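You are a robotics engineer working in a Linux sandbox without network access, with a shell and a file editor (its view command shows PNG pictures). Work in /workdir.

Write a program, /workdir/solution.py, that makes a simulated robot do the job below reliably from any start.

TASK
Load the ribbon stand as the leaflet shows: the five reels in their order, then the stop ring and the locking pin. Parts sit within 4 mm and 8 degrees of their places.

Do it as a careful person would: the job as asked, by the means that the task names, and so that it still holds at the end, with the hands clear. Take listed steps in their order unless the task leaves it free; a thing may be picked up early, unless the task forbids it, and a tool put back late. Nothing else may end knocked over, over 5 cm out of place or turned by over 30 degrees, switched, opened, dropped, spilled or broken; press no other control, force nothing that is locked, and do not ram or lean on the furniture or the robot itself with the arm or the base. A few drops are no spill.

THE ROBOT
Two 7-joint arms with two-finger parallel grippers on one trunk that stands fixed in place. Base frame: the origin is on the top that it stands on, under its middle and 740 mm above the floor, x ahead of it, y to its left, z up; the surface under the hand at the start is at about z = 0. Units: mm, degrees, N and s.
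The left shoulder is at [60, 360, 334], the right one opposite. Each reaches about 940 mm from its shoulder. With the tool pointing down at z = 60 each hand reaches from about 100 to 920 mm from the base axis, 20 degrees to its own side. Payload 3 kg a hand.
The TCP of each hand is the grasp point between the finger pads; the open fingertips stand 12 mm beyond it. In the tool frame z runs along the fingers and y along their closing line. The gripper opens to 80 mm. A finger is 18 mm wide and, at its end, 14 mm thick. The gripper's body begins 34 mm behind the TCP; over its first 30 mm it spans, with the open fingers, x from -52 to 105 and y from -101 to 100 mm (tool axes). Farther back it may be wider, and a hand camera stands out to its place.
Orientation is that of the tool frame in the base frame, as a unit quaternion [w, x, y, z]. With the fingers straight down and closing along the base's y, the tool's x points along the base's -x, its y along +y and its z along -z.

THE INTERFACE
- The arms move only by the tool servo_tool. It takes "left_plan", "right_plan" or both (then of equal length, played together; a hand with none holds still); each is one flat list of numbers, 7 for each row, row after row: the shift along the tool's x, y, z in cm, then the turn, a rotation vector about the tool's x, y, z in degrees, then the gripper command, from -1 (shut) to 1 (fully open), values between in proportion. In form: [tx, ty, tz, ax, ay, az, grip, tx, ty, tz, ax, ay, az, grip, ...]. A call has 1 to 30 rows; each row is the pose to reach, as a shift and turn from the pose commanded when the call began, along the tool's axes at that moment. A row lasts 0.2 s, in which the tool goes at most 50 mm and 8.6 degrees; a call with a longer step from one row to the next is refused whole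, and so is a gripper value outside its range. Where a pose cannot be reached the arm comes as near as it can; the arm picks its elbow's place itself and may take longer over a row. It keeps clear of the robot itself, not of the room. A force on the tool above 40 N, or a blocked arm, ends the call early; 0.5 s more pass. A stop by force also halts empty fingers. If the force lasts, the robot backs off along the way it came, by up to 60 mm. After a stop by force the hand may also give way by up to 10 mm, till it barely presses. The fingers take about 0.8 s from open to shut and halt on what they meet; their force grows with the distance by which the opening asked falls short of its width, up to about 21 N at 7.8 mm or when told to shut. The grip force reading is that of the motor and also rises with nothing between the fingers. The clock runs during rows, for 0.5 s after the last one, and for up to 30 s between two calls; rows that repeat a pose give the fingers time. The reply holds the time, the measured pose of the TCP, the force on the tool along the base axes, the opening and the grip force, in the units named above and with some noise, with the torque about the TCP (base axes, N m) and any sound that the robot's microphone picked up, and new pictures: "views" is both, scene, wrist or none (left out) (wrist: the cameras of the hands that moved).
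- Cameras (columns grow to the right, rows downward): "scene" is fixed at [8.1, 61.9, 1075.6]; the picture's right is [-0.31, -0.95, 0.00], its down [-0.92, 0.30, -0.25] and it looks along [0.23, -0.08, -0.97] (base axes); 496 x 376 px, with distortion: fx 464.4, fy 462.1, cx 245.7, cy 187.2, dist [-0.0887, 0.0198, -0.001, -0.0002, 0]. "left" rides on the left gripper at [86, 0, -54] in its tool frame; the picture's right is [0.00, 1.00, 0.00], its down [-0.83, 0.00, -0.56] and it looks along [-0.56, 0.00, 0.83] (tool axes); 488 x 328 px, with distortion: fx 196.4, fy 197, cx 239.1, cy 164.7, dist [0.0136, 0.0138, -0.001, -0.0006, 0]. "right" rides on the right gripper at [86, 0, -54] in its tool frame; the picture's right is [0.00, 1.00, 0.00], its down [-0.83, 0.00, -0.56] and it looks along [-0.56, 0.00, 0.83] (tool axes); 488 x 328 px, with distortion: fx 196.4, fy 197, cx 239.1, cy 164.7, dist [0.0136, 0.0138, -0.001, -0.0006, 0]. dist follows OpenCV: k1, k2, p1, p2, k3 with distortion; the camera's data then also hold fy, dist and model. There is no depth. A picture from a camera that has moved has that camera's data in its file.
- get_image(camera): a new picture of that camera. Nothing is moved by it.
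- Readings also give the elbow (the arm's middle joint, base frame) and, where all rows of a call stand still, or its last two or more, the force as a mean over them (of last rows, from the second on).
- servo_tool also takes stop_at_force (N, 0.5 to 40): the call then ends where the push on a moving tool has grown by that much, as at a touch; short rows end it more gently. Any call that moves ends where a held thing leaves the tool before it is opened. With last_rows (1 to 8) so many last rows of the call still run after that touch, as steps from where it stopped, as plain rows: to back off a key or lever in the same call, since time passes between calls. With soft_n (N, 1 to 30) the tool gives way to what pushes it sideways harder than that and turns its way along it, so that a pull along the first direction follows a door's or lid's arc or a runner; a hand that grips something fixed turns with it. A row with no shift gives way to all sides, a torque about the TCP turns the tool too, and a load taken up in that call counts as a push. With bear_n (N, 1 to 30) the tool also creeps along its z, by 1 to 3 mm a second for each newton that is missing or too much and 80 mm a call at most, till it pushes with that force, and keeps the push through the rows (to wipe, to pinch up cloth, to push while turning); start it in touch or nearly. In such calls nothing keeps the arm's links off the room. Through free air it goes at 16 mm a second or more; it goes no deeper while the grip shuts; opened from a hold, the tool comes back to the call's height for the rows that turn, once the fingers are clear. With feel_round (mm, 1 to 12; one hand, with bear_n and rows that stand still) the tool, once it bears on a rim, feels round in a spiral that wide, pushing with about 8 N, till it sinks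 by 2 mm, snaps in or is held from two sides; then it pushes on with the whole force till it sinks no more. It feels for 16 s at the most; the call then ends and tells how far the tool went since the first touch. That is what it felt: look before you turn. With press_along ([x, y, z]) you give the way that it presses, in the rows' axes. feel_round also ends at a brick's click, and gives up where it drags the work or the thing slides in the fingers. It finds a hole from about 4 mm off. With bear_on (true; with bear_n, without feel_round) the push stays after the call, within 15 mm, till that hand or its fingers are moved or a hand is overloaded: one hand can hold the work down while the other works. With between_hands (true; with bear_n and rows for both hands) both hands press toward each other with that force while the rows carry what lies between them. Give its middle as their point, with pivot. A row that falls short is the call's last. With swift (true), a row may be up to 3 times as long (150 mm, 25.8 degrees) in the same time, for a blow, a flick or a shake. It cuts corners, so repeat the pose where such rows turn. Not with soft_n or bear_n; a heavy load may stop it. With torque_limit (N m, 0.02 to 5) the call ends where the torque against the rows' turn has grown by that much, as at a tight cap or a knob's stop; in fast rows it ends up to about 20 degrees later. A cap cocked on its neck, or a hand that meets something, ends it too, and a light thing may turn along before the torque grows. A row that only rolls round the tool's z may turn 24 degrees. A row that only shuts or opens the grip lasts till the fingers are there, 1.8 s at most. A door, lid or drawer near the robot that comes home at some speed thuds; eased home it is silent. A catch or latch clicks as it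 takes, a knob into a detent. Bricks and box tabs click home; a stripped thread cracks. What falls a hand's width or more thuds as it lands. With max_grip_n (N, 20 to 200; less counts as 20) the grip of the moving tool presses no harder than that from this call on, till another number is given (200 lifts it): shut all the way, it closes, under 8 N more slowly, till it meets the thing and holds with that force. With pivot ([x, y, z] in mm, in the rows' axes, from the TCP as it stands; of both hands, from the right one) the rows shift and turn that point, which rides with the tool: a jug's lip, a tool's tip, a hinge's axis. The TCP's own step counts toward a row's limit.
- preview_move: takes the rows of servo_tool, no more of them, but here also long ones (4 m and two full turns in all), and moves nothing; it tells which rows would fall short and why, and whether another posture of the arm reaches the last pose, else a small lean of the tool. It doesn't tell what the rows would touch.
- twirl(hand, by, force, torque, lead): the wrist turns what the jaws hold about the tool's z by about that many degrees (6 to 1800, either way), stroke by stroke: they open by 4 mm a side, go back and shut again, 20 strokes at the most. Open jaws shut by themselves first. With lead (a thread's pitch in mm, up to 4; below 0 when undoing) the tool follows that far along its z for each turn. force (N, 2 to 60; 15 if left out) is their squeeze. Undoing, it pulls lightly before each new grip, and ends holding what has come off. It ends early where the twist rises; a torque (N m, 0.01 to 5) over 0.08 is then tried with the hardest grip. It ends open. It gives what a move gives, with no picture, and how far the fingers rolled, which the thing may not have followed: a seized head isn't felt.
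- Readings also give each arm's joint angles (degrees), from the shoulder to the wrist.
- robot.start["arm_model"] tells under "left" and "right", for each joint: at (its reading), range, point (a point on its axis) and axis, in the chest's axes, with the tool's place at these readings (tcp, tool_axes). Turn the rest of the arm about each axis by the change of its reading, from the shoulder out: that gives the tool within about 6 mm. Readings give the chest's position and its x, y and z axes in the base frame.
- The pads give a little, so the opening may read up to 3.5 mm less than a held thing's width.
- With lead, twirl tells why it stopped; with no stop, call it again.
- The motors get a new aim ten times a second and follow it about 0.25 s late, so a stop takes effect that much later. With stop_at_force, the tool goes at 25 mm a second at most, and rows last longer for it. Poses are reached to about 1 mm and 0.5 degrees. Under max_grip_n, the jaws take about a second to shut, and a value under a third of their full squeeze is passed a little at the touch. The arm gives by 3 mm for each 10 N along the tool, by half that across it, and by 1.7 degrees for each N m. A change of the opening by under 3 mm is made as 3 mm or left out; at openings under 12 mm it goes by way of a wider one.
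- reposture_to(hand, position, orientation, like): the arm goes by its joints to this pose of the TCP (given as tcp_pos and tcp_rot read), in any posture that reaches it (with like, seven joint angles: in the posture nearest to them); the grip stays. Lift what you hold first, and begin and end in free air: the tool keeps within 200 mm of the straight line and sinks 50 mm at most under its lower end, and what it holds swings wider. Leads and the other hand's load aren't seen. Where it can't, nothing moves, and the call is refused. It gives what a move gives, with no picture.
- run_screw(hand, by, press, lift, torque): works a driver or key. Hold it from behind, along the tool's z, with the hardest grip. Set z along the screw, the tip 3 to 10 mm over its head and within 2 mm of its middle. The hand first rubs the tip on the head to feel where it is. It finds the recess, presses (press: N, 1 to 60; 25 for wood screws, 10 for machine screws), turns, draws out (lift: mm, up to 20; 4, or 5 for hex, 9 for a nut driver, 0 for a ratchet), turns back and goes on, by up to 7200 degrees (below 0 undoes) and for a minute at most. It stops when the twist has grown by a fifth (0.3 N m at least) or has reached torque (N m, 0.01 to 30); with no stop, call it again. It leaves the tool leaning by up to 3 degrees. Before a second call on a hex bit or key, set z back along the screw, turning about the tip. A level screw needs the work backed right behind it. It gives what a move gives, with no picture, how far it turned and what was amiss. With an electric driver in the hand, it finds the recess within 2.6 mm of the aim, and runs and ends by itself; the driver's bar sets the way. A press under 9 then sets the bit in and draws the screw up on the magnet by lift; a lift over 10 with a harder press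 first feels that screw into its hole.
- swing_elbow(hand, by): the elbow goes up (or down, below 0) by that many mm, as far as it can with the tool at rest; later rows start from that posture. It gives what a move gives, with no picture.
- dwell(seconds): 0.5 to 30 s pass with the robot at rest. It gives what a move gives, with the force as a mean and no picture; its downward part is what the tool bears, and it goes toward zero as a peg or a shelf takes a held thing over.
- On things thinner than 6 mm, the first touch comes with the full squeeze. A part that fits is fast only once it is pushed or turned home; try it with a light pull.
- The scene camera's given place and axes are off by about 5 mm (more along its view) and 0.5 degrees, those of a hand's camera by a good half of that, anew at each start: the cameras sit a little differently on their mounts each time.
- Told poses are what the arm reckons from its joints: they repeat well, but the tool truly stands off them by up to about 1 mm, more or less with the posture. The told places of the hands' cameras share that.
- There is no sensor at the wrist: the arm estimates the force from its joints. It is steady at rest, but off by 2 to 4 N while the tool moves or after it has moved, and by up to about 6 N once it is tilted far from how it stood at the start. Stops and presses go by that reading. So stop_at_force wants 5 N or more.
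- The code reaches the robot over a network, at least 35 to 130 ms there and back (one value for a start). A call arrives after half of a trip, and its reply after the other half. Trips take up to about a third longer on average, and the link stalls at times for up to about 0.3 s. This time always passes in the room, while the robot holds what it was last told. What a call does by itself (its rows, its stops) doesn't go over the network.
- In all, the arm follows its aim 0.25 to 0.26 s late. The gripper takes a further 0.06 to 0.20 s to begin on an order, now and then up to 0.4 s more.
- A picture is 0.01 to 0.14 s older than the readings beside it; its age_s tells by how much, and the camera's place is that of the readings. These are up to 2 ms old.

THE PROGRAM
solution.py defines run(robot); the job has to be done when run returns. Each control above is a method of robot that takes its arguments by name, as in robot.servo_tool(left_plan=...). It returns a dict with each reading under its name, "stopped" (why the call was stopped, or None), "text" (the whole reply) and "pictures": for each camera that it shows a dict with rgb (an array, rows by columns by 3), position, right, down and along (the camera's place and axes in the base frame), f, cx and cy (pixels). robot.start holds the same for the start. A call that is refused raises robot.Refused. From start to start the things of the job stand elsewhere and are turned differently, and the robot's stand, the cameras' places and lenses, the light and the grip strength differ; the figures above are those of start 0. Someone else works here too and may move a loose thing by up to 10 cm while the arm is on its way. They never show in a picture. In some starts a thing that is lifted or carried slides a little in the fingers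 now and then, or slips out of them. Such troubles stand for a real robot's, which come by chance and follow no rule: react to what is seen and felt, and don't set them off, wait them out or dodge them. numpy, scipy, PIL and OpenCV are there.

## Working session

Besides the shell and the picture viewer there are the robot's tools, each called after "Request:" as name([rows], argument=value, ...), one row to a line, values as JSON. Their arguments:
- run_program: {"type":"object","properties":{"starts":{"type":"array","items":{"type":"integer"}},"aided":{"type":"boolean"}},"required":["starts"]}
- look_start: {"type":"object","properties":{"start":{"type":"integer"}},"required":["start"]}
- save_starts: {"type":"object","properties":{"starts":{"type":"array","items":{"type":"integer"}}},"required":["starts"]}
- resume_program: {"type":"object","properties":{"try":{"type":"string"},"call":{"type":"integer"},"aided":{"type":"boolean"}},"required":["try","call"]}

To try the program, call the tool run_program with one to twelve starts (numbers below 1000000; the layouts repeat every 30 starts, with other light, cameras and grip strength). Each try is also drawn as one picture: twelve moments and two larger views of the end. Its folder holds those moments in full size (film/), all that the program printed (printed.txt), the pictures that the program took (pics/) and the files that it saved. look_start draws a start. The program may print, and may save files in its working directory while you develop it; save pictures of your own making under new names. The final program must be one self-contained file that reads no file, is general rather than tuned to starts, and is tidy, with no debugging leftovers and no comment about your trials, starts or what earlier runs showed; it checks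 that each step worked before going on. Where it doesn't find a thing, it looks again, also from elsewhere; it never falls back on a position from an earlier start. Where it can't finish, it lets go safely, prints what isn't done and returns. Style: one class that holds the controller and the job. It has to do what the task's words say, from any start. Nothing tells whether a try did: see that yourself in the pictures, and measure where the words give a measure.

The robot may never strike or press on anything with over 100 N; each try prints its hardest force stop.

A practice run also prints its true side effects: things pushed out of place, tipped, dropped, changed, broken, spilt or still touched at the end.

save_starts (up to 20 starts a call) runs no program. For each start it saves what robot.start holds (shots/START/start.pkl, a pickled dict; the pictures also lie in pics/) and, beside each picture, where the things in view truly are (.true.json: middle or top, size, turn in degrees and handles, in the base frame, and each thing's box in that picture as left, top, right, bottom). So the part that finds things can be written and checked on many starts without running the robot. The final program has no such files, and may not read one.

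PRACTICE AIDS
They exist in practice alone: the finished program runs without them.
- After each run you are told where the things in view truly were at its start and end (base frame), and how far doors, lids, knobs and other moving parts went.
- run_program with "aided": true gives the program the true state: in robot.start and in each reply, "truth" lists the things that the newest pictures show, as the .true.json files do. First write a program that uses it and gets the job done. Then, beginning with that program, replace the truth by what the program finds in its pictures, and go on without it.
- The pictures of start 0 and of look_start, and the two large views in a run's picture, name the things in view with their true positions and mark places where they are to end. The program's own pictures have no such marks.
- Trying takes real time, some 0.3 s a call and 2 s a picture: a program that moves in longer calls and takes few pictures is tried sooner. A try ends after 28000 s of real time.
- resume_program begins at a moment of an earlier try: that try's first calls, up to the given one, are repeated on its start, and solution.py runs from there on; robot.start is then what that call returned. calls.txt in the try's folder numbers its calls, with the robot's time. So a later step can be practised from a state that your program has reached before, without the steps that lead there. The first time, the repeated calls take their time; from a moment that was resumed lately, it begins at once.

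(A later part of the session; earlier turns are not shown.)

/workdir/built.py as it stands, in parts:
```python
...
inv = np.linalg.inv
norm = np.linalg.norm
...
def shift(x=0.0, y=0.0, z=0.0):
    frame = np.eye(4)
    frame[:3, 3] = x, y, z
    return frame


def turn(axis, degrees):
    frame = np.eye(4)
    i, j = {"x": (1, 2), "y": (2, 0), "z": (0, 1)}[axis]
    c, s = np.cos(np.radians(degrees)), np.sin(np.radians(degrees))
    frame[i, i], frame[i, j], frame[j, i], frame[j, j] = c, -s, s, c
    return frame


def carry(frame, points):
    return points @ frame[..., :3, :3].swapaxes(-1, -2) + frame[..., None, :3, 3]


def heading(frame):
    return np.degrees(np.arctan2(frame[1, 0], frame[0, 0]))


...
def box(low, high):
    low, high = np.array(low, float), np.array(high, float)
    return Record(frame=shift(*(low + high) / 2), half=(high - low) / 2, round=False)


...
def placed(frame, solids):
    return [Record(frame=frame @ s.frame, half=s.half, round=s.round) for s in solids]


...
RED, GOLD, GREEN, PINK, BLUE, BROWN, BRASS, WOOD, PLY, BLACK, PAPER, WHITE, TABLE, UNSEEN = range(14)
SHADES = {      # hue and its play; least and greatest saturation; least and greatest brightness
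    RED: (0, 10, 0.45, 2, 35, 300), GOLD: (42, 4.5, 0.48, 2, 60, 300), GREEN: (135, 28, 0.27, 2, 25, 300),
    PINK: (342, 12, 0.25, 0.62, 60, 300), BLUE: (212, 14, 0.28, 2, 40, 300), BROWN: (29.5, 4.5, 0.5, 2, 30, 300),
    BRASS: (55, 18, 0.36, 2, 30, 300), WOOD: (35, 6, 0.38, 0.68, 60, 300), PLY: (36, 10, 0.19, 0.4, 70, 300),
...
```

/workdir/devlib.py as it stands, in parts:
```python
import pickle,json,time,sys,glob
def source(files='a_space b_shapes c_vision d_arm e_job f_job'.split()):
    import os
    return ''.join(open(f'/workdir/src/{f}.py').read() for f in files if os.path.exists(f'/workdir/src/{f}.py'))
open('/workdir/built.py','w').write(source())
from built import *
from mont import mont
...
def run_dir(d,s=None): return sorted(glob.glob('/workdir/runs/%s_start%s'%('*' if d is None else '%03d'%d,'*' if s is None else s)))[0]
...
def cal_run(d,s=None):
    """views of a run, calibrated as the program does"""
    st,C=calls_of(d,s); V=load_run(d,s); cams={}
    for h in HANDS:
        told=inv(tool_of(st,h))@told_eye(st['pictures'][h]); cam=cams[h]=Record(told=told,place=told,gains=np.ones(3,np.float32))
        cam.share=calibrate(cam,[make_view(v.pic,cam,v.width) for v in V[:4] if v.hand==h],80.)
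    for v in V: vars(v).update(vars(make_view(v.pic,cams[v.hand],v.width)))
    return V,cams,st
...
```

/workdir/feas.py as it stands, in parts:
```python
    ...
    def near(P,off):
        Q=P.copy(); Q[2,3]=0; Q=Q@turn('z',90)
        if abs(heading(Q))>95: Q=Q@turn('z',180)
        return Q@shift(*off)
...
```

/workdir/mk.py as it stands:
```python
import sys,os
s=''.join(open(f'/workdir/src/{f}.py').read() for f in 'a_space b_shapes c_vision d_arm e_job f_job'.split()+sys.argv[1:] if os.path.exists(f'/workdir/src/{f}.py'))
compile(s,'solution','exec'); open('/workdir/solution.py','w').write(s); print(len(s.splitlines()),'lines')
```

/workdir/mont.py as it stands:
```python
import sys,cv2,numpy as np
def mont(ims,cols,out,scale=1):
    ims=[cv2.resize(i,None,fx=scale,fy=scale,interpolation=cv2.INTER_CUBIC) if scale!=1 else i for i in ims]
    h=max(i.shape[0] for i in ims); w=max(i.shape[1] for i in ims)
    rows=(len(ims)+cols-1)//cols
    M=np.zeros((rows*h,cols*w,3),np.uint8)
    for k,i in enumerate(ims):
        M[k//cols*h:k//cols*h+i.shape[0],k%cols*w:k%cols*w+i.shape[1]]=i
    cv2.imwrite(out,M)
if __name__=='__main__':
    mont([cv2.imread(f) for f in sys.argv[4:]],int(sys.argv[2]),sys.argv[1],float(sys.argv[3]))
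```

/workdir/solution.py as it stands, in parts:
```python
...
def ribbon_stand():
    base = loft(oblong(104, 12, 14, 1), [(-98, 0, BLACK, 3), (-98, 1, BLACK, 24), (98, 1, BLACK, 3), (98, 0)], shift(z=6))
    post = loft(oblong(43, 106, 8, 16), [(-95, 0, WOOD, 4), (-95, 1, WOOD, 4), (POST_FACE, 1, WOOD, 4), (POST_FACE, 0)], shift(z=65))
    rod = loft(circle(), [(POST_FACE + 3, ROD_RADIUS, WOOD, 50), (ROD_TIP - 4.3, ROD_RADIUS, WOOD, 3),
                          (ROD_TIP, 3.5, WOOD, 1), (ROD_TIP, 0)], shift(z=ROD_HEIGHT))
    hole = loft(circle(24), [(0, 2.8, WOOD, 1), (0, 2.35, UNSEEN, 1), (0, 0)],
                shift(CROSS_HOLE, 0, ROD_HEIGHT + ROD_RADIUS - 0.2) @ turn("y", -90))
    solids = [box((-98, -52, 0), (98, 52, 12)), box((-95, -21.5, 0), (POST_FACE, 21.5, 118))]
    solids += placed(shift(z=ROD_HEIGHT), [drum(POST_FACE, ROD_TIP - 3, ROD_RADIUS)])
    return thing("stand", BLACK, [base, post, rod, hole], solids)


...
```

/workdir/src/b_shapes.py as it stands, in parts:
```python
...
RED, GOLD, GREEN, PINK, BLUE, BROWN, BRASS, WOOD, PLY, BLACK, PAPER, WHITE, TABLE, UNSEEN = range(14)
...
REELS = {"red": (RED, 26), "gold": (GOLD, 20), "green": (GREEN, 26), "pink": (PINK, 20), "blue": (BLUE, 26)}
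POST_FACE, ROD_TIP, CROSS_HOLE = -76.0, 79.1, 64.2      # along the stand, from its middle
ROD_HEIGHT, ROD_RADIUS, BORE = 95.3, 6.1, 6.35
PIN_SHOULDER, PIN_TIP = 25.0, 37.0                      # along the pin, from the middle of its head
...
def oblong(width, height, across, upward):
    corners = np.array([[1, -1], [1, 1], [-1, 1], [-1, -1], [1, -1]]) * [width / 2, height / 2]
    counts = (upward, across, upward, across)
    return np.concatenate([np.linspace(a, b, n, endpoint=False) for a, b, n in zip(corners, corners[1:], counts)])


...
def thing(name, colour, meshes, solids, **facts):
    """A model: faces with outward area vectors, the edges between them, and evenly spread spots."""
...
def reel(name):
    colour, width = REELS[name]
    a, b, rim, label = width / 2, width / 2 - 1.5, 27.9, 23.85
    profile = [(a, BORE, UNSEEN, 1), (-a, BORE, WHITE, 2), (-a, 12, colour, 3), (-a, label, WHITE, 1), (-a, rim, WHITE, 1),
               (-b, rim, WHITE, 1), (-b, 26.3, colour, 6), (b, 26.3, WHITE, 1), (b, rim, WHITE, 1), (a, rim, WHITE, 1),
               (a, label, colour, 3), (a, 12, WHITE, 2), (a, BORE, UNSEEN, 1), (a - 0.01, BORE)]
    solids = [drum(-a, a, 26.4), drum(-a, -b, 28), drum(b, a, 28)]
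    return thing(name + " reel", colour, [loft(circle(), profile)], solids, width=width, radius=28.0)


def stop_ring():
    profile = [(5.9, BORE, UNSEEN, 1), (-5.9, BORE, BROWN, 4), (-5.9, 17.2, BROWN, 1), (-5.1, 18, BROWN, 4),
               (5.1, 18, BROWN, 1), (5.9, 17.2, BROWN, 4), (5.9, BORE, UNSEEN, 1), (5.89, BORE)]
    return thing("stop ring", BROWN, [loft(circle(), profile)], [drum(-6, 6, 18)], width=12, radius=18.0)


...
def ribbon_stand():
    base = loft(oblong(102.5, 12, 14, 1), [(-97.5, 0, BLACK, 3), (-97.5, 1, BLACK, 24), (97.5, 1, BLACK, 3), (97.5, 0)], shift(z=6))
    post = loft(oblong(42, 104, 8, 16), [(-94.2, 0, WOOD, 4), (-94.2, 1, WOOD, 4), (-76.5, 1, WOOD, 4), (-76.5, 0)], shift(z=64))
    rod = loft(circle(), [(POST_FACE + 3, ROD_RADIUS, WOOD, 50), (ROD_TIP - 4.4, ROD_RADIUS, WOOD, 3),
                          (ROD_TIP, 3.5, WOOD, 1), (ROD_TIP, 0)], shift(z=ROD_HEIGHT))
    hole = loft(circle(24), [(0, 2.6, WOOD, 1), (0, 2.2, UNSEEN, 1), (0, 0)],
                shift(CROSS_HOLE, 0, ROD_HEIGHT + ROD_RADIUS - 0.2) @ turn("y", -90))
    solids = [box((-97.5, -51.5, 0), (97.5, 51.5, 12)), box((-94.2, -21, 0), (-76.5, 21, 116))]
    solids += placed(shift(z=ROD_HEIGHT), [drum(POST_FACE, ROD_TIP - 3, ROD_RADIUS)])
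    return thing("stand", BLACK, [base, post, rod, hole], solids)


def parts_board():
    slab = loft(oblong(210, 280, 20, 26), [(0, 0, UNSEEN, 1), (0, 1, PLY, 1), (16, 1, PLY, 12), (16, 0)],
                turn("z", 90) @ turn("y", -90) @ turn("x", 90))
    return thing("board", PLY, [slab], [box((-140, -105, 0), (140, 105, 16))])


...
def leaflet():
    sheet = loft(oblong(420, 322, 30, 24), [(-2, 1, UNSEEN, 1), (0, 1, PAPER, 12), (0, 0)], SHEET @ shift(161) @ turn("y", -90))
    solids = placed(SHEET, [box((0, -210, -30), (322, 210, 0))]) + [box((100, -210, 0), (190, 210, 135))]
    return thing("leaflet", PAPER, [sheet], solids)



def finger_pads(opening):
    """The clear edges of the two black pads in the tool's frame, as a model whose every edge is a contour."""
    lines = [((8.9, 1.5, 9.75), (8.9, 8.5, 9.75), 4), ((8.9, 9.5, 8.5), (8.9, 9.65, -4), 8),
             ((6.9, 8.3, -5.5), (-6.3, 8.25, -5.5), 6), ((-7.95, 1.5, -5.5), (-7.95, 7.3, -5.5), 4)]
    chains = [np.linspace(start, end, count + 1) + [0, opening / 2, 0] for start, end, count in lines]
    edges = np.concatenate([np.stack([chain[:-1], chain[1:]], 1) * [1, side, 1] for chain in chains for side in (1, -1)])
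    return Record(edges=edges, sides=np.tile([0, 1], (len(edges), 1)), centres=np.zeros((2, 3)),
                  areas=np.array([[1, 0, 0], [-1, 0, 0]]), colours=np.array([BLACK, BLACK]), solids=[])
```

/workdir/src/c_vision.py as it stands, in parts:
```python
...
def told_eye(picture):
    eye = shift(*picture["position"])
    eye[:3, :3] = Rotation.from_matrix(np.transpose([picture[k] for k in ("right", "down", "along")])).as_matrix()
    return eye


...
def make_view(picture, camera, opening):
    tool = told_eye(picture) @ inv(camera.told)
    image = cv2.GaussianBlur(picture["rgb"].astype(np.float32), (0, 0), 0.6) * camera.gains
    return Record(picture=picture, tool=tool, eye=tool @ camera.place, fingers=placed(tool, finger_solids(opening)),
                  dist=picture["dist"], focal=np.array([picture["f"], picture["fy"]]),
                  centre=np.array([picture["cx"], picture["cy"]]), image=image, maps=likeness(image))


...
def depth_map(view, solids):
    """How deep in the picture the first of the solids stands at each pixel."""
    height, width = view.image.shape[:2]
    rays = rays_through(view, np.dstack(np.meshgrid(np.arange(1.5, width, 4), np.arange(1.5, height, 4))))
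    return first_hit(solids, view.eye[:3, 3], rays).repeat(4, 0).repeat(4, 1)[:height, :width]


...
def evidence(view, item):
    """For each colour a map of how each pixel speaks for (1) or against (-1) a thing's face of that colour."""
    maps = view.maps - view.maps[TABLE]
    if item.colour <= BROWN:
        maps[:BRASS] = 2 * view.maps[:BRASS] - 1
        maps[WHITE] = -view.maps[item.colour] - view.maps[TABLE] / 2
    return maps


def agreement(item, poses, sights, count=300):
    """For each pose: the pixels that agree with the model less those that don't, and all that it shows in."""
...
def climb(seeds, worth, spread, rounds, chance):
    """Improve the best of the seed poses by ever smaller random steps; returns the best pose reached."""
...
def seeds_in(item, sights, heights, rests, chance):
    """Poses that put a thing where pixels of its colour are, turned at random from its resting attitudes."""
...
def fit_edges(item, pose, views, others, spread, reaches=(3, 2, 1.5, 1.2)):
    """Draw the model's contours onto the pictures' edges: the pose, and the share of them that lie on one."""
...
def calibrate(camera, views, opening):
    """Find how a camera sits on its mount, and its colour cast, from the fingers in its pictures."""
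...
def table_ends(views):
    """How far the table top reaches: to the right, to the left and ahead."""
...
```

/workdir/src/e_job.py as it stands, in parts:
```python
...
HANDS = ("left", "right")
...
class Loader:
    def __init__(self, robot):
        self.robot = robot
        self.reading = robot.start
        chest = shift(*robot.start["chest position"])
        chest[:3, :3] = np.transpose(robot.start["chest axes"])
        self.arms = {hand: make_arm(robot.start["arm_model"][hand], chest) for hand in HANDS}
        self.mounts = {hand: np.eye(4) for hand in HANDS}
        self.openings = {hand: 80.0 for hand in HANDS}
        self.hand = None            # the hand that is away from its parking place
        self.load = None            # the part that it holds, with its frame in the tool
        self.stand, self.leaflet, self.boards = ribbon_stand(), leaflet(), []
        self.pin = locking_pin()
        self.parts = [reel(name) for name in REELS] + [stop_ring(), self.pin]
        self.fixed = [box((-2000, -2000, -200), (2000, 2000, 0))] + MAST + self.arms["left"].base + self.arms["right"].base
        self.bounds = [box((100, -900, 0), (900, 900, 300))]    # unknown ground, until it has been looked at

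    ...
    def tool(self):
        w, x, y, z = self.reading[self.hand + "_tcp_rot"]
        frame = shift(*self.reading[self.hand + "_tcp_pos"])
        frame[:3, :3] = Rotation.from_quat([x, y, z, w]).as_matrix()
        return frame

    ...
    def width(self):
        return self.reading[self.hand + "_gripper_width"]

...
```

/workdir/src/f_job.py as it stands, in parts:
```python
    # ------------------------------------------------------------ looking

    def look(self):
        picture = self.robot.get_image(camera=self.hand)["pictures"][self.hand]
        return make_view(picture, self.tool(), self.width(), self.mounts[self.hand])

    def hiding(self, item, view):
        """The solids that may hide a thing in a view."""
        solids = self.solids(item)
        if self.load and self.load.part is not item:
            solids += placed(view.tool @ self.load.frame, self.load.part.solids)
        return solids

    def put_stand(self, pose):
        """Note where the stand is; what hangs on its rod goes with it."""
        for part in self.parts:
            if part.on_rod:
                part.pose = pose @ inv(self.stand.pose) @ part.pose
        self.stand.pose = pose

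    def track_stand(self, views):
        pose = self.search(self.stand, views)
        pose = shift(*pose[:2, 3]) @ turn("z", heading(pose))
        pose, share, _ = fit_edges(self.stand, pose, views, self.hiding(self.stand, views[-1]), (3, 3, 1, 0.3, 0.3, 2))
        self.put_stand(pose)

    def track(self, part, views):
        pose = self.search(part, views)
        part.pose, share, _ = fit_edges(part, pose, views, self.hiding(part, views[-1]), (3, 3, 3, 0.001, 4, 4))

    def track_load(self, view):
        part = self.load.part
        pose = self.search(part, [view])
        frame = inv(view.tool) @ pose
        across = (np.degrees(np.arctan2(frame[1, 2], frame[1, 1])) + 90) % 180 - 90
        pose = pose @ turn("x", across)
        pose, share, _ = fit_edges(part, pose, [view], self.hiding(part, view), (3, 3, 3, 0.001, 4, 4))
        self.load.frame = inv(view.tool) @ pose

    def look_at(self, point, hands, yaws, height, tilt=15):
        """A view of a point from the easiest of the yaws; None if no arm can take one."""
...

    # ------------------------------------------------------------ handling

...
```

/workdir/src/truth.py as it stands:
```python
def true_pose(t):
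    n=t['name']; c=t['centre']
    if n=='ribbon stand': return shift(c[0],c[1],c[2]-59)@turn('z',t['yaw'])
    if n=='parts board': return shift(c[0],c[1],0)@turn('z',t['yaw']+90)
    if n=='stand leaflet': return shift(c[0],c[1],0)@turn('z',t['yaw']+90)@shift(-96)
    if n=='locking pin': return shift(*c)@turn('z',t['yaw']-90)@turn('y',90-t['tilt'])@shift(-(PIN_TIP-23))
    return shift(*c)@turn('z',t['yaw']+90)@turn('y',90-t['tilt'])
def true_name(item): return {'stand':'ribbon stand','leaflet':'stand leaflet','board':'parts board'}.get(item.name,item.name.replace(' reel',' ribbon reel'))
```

```bash
cd /workdir; export OMP_NUM_THREADS=1 OPENBLAS_NUM_THREADS=1; python3 - <<'E'
s=open('src/b_shapes.py').read()
s=s.replace("-76.0, 79.1, 64.2 ","-76.0, 79.2, 64.2 ").replace("= 95.3, 6.1, 6.35","= 95.15, 6.15, 6.33")
s=s.replace("width / 2, width / 2 - 1.5, 27.9, 23.85","width / 2 + 0.1, width / 2 - 1.55, 27.85, 23.8").replace("BORE, WHITE, 2), (-a, 12, colour","BORE, WHITE, 2), (-a, 11.95, colour").replace("(a, 12, WHITE, 2)","(a, 11.95, WHITE, 2)")
a=s.index("    profile = [(5.9, BORE"); b=s.index('    return thing("stop ring"')
s=s[:a]+'''    profile = [(6, BORE, UNSEEN, 1), (-6, BORE, BROWN, 4), (-6, 17, BROWN, 1), (-5, 17.9, BROWN, 4),
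               (5, 17.9, BROWN, 1), (6, 17, BROWN, 4), (6, BORE, UNSEEN, 1), (5.99, BORE)]
'''+s[b:]
s=s.replace("oblong(102.5, 12","oblong(102.8, 12").replace("97.5","97.7").replace("94.2","94.4").replace("76.5","76.6").replace("ROD_TIP - 4.4","ROD_TIP - 4.3").replace("(ROD_TIP, 3.5, WOOD","(ROD_TIP, 3.6, WOOD").replace("(0, 2.2, UNSEEN","(0, 2.25, UNSEEN")
a=s.index("    lines = [((8.9"); b=s.index("    chains =")
s=s[:a]+'''    lines = [((8.83, 1.5, 9.5), (8.83, 8.3, 9.5), 4), ((8.83, 9.3, 8.2), (8.83, 9.41, -4.6), 8),
             ((6.9, 7.62, -6.21), (-5.5, 7.58, -6.21), 6), ((-7.11, 1.5, -6.21), (-7.11, 6.6, -6.21), 4)]
'''+s[b:]
open('src/b_shapes.py','w').write(s)

s=open('src/e_job.py').read()
s=s.replace('''        self.mounts = {hand: np.eye(4) for hand in HANDS}
''','''        self.cameras = {}
        for self.hand in HANDS:
            told = inv(self.tool()) @ told_eye(robot.start["pictures"][self.hand])
            self.cameras[self.hand] = Record(told=told, place=told, gains=np.ones(3, np.float32))
        self.chance = np.random.default_rng(0)
''')
s=s.replace('''        self.stand, self.leaflet, self.boards = ribbon_stand(), leaflet(), []''','''        self.stand, self.leaflet, self.boards = ribbon_stand(), leaflet(), [parts_board(), parts_board()]''')
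open('src/e_job.py','w').write(s)
s=open('src/f_job.py').read()
open('src/g_job.py','w').write(s[s.index("    # ------------------------------------------------------------ handling"):])
open('src/f_job.py','w').write('''
    # ------------------------------------------------------------ looking

    def look(self):
        picture = self.robot.get_image(camera=self.hand)["pictures"][self.hand]
        return make_view(picture, self.cameras[self.hand], self.width())

    def hiding(self, item, view):
        """The solids that may hide a thing in a view."""
        riders = [part for part in self.parts if part.on_rod and item is self.stand]
        solids = self.fixed + self.solids(item, *riders)
        if self.load and self.load.part is not item:
            solids += placed(view.tool @ self.load.frame, self.load.part.solids)
        return solids

    def sight(self, item, view, loose):
        """A view, its evidence for a thing, and how deep it sees; what other things explain is blanked out."""
        depths = depth_map(view, view.fingers + self.hiding(item, view))
        if loose:
            known = self.fixed[1:] + self.bounds + self.solids(item, *self.boards * (item.colour != PLY), *self.parts * (item.colour > BROWN))
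            depths[depth_map(view, known) < depth_map(view, self.fixed[:1])] = 0
        return view, evidence(view, item), depths

    def locate(self, item, views, near=None, loose=True):
        """Fit a thing to the views, near a pose or else anywhere on the table; None if it isn't seen well."""
        part = item.colour <= BROWN
        sights = [self.sight(item, view, loose) for view in views]

        def worth(poses, count):
            agree, area = agreement(item, poses, sights, count)
            if part and loose:
                lowest = carry(poses, item.centres[item.spots[:120]])[..., 2].min(1)
                agree -= area * np.maximum(0, np.abs(lowest - 8) - 9) / 10
            return agree

        spread = np.array((1, 1, 1, 0, 3, 3) if part else (4, 4, 0, 0, 0, 2))
        if near is None:
            rests = [np.eye(4)] * 3 + [turn("y", 90)] if part else [np.eye(4)]
            seeds = seeds_in(item, sights, (5, 50) if part else (0, 0), rests, self.chance)
            starts = [climb(seeds, worth, 6 * spread, 10, self.chance)] if len(seeds) else []
        else:
            starts = [near, climb(near[None], worth, 2 * spread, 6, self.chance)]
        others = self.hiding(item, views[-1]) + self.solids(*[p for p in [self.stand, self.leaflet] + self.boards + self.parts if not p.on_rod or item is not self.stand])
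        fits = [fit_edges(item, start, views, others, (3, 3, 3, 0.001, 4, 4) if part else (3, 3, 1, 0.2, 0.2, 2)) for start in starts]
        pose, share = max(fits, key=lambda fit: fit[1], default=(np.eye(4), 0))
        (agree,), (area,) = agreement(item, pose[None], sights)
        self.last = (share, agree / max(area, 1), area, starts)
        return pose

    def take_stock(self, views):
        """Find everything that is not on the rod anew."""
        right, left, ahead = table_ends(views)
        self.bounds = [box((ahead, -2000, 0), (2000, 2000, 2000)), box((-2000, left, 0), (2000, 2000, 2000)),
                       box((-2000, -2000, 0), (2000, right, 2000))]
        for item in [self.leaflet] + self.boards + [self.stand] + self.parts:
            item.pose = self.locate(item, views)

''')
s=open('devlib.py').read().replace("e_job f_job'","e_job f_job g_job'"); open('devlib.py','w').write(s)
s=open('mk.py').read().replace("e_job f_job'","e_job f_job g_job'"); open('mk.py','w').write(s)
E
cat > t6.py <<'E'
from devlib import *
np.set_printoptions(suppress=True,linewidth=190,precision=2)
CAMS=pickle.load(open('cams.pkl','rb')) if len(sys.argv)>3 else None
def err(it,P,v):
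    T=[true_pose(t) for t in v.boards] if it.name=='board' else [true_pose(v.truth[true_name(it)])] if true_name(it) in v.truth else []
    if not T: return 'no truth'
    if it.name=='locking pin': return (P@shift(PIN_TIP-23))[:3,3]-v.truth['locking pin']['centre'],int(heading(P)),int(np.degrees(np.arcsin(P[2,0])))
    T=min(T,key=lambda T:norm(T[:3,3]-P[:3,3])); a=np.degrees(np.arccos(np.clip(T[:3,0]@P[:3,0],-1,1)))
    return P[:3,3]-T[:3,3],round(float(a if it.name in('stand','leaflet') else min(a,180-a)),1)
if __name__=='__main__':
  for s in range(int(sys.argv[1]),int(sys.argv[2])):
    V,cams,st=cal_run(None,s); L=Loader(Record(start=st)); L.cameras=cams
    tr=Record(truth={k:t for v in V[3::-1] for k,t in v.truth.items()},boards=[b for v in V[:4] for b in v.boards])
    loc=L.locate
    def spy(it,views,*a,**k):
        t=time.time(); P=loc(it,views,*a,**k); print(s,'%-11s'%it.name,np.array(L.last[:3]),'%.1fs'%(time.time()-t),err(it,P,tr)); return P
    L.locate=spy; L.take_stock(V[:4])
E
python3 t6.py 30 33
```

```text
30 leaflet     [    0.86     0.62 28698.33] 0.5s (array([-0.08, -2.02,  1.71]), 0.2)
30 board       [    0.98     0.89 38331.2 ] 0.5s (array([-0.32, -2.5 , -1.88]), 0.1)
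30 board       [    0.99     0.84 30719.12] 0.4s (array([-1.35, -2.83, -1.76]), 0.3)
30 stand       [    0.86     0.78 20095.65] 0.4s (array([-0.05, -2.58,  0.69]), 0.3)
30 red reel    [   0.75    0.34 1275.  ] 0.4s (array([-1.83, -2.38,  2.03]), 0.2)
30 gold reel   [   0.76    0.37 1870.96] 0.4s (array([ 0.12, -2.89, -2.64]), 0.9)
30 green reel  [   0.73    0.04 1649.42] 0.4s (array([-1.15, -3.3 ,  0.35]), 0.2)
30 pink reel   [   0.8     0.01 1305.39] 0.5s (array([-0.08, -1.68, -0.97]), 0.5)
30 blue reel   [   0.77    0.2  1288.38] 0.6s (array([-1.64, -1.03,  2.53]), 0.7)
30 stop ring   [  0.86   0.78 697.67] 0.6s (array([-0.25, -1.72, -1.28]), 0.7)
30 locking pin [  0.78   0.43 273.73] 0.5s (array([-0.36, -6.8 ,  2.06]), -14, 10)
31 leaflet     [    0.64     0.68 32839.09] 0.5s (array([-0.06, -0.28,  1.5 ]), 0.2)
31 board       [    0.74     0.83 40148.28] 0.5s (array([-0.84, -0.64,  0.11]), 0.1)
31 board       [    0.74     0.85 31089.  ] 0.5s (array([-1.39, -0.74, -0.82]), 0.1)
31 stand       [    0.79     0.67 22483.86] 0.5s (array([-1.63, -1.13,  2.04]), 0.8)
31 red reel    [   0.55    0.17 1267.97] 0.5s (array([-3.31,  2.  ,  3.78]), 2.0)
31 gold reel   [   0.65    0.18 1817.48] 0.5s (array([-1.54, -0.41,  1.04]), 0.6)
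31 green reel  [   0.35   -0.14 1205.88] 0.5s (array([ -5.75, -10.03,  -4.42]), 76.3)
31 pink reel   [   0.6    -0.04 1354.01] 0.6s (array([-3.26,  0.2 , -0.1 ]), 1.7)
31 blue reel   [  0.48   0.1  978.65] 0.6s (array([-2.54, -3.21, -3.48]), 8.9)
31 stop ring   [  0.66   0.63 745.29] 0.6s (array([-1.16, -0.94,  0.8 ]), 0.6)
31 locking pin [  0.64   0.38 296.75] 0.5s (array([-2.69, -2.03,  1.44]), -88, 5)
32 leaflet     [    0.72     0.69 32875.15] 0.4s (array([ 1.81, -4.6 ,  0.95]), 0.3)
32 board       [    0.88     0.9  39121.44] 0.3s (array([-0.26, -0.45, -1.23]), 0.5)
32 board       [    0.86     0.84 32394.48] 0.4s (array([ 0.09, -0.58, -1.56]), 0.1)
32 stand       [    0.86     0.73 20767.37] 0.4s (array([ 0.29, -0.95, -0.14]), 0.2)
32 red reel    [   0.69    0.2  1634.33] 0.4s (array([-1.35,  0.24,  1.98]), 0.8)
32 gold reel   [   0.78    0.26 1797.94] 0.4s (array([ 0.69, -0.64, -0.81]), 1.1)
32 green reel  [   0.73    0.05 1629.59] 0.4s (array([ 0.05, -0.77, -0.66]), 0.9)
32 pink reel   [   0.75    0.14 1315.3 ] 0.4s (array([ 0.11,  0.33, -1.81]), 2.1)
32 blue reel   [   0.7     0.24 1543.59] 0.4s (array([-0.18,  1.01,  1.69]), 1.6)
32 stop ring   [  0.75   0.67 598.9 ] 0.4s (array([-0.33,  0.16, -2.04]), 1.6)
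32 locking pin [  0.66   0.25 291.52] 0.4s (array([ 0.19, -4.9 , -0.89]), -86, -69)
```

```bash
cd /workdir; export OMP_NUM_THREADS=1 OPENBLAS_NUM_THREADS=1; python3 - <<'E'
s=open('devlib.py').read()
s=s.replace('''        cam.share=calibrate(cam,''','''        f=f'/workdir/v/cam_{run_dir(d,s).split("start")[-1]}_{h}.pkl'
        if os.path.exists(f): cams[h]=pickle.load(open(f,'rb')); continue
        cam.share=calibrate(cam,''').replace('''if v.hand==h],80.)\n''','''if v.hand==h],80.); pickle.dump(cam,open(f,'wb'))\n''').replace("import pickle,json,time,sys,glob","import pickle,json,time,sys,glob,os")
s=s.replace("open('/workdir/built.py','w').write(source())\nfrom built import *","exec(compile(source(),'/workdir/built.py','exec')); open('/workdir/built.py','w').write(source())")
open('devlib.py','w').write(s)
s=open('src/b_shapes.py').read()
s=s.replace("RED: (0, 10, 0.45,","RED: (2, 12, 0.36,").replace("GREEN: (135, 28, 0.27,","GREEN: (125, 45, 0.22,").replace("PINK: (342, 12, 0.25, 0.62,","PINK: (344, 14, 0.17, 0.62,").replace("BLUE: (212, 14, 0.28,","BLUE: (212, 18, 0.18,").replace("GOLD: (42, 4.5, 0.48","GOLD: (42, 5, 0.45")
open('src/b_shapes.py','w').write(s)
s=open('src/c_vision.py').read()
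s=s.replace("maps[:BRASS] = 2 * view.maps[:BRASS] - 1","maps[:BRASS] = 1.6 * view.maps[:BRASS] - 0.6").replace("maps[WHITE] = -view.maps[item.colour] - view.maps[TABLE] / 2","maps[WHITE] = -(view.maps[item.colour] + view.maps[TABLE]) / 3")
open('src/c_vision.py','w').write(s)
E
cat > t7.py <<'E'
from t6 import *
R={}
for s in range(int(sys.argv[1]),int(sys.argv[2])):
    V,cams,st=cal_run(None,s); L=Loader(Record(start=st)); L.cameras=cams
    tr=Record(truth={k:t for v in V[3::-1] for k,t in v.truth.items()},boards=[b for v in V[:4] for b in v.boards])
    loc=L.locate
    def spy(it,views,*a,**k):
        P=loc(it,views,*a,**k); e=err(it,P,tr)
        if e=='no truth': return P
        pin=it is L.pin
        if it.name=='board' and norm(e[0])>200: return P
        R.setdefault(it.name,[]).append((*L.last[:3],norm(e[0]),0 if pin else e[1]))
        if norm(e[0])>7 or (not pin and e[1]>6): print(s,'%-11s'%it.name,np.array(L.last[:3]),e,flush=True)
        return P
    L.locate=spy; L.take_stock(V[:4]); pickle.dump([it.pose for it in [L.leaflet]+L.boards+[L.stand]+L.parts],open(f'v/stock{s}.pkl','wb'))
for n,r in R.items(): print('%-11s'%n,'min',np.min(r,0)[:3],'med',np.median(r,0),'max',np.max(r,0)[3:])
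E
(python3 t7.py 30 45 > v/o1.txt & python3 t7.py 45 60 > v/o2.txt; wait); cat v/o1.txt v/o2.txt
```

```text
30 locking pin [  0.81   0.65 270.88] (array([-0.18, -6.9 ,  1.99]), -15, 12)
37 locking pin [  0.68   0.67 316.57] (array([-0.38, -6.89,  5.56]), -17, 7)
41 locking pin [  0.7    0.55 306.64] (array([-0.11, -7.73, -1.61]), -87, -58)
43 leaflet     [    0.8      0.67 35674.82] (array([-0.59, 10.02,  0.11]), 0.0)
43 pink reel   [  0.78   0.58 942.17] (array([-4.54, -0.6 , -1.17]), 8.9)
leaflet     min [    0.64     0.56 28698.33] med [    0.85     0.66 30897.42     2.2      0.2 ] max [10.04  0.7 ]
board       min [    0.74     0.65 29002.26] med [    0.89     0.86 34666.8      1.72     0.2 ] max [3.67 0.6 ]
stand       min [    0.78     0.67 19415.52] med [    0.9      0.75 21180.54     1.95     0.3 ] max [3.14 0.8 ]
red reel    min [  0.61   0.38 935.19] med [   0.68    0.5  1308.97    3.21    0.9 ] max [6.32 4.5 ]
gold reel   min [  0.55   0.36 829.8 ] med [   0.76    0.42 1802.3     1.8     1.4 ] max [3.91 2.2 ]
green reel  min [   0.53    0.31 1610.71] med [   0.73    0.39 1682.32    2.41    0.6 ] max [3.56 2.1 ]
pink reel   min [  0.62   0.25 942.17] med [   0.76    0.4  1334.37    2.6     1.5 ] max [4.72 8.9 ]
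blue reel   min [  0.54   0.36 989.94] med [   0.72    0.48 1085.23    2.97    1.3 ] max [3.39 3.8 ]
stop ring   min [  0.65   0.6  481.1 ] med [  0.85   0.74 676.51   1.62   1.4 ] max [3.32 3.4 ]
locking pin min [  0.57   0.55 241.26] med [  0.84   0.72 306.64   3.5    0.  ] max [8.86 0.  ]
45 locking pin [  0.54   0.57 330.76] (array([-5.82, -6.9 ,  0.68]), -128, -59)
48 leaflet     [    0.56     0.65 33741.12] (array([1.16, 8.2 , 0.54]), 0.5)
53 locking pin [  0.66   0.6  321.1 ] (array([-1.38, -7.12,  0.88]), -95, -54)
58 locking pin [  0.59   0.48 330.85] (array([ 4.51,  5.65, -0.69]), 52, -53)
leaflet     min [    0.56     0.54 27444.77] med [    0.75     0.66 30015.37     3.05     0.2 ] max [8.3 0.7]
board       min [    0.6      0.7  29523.89] med [    0.88     0.86 35118.86     2.3      0.3 ] max [5.21 0.6 ]
stand       min [    0.66     0.69 18325.23] med [    0.87     0.76 21296.8      2.18     0.4 ] max [3.47 0.7 ]
red reel    min [  0.52   0.3  946.92] med [   0.73    0.49 1341.35    2.83    0.7 ] max [5.74 2.4 ]
gold reel   min [   0.57    0.27 1331.49] med [   0.75    0.45 1780.79    2.      1.1 ] max [5.16 2.4 ]
green reel  min [   0.54    0.32 1571.03] med [   0.67    0.43 1675.85    1.79    1.1 ] max [6.09 2.6 ]
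pink reel   min [   0.6     0.25 1291.62] med [   0.72    0.38 1342.14    2.04    1.4 ] max [4.99 2.8 ]
blue reel   min [   0.55    0.31 1006.31] med [   0.68    0.46 1216.35    2.21    0.8 ] max [4.7 1.2]
stop ring   min [  0.65   0.58 475.2 ] med [  0.83   0.79 629.47   1.65   1.5 ] max [5.4 4.2]
locking pin min [  0.54   0.48 199.72] med [  0.77   0.73 294.58   3.9    0.  ] max [9.05 0.  ]
```

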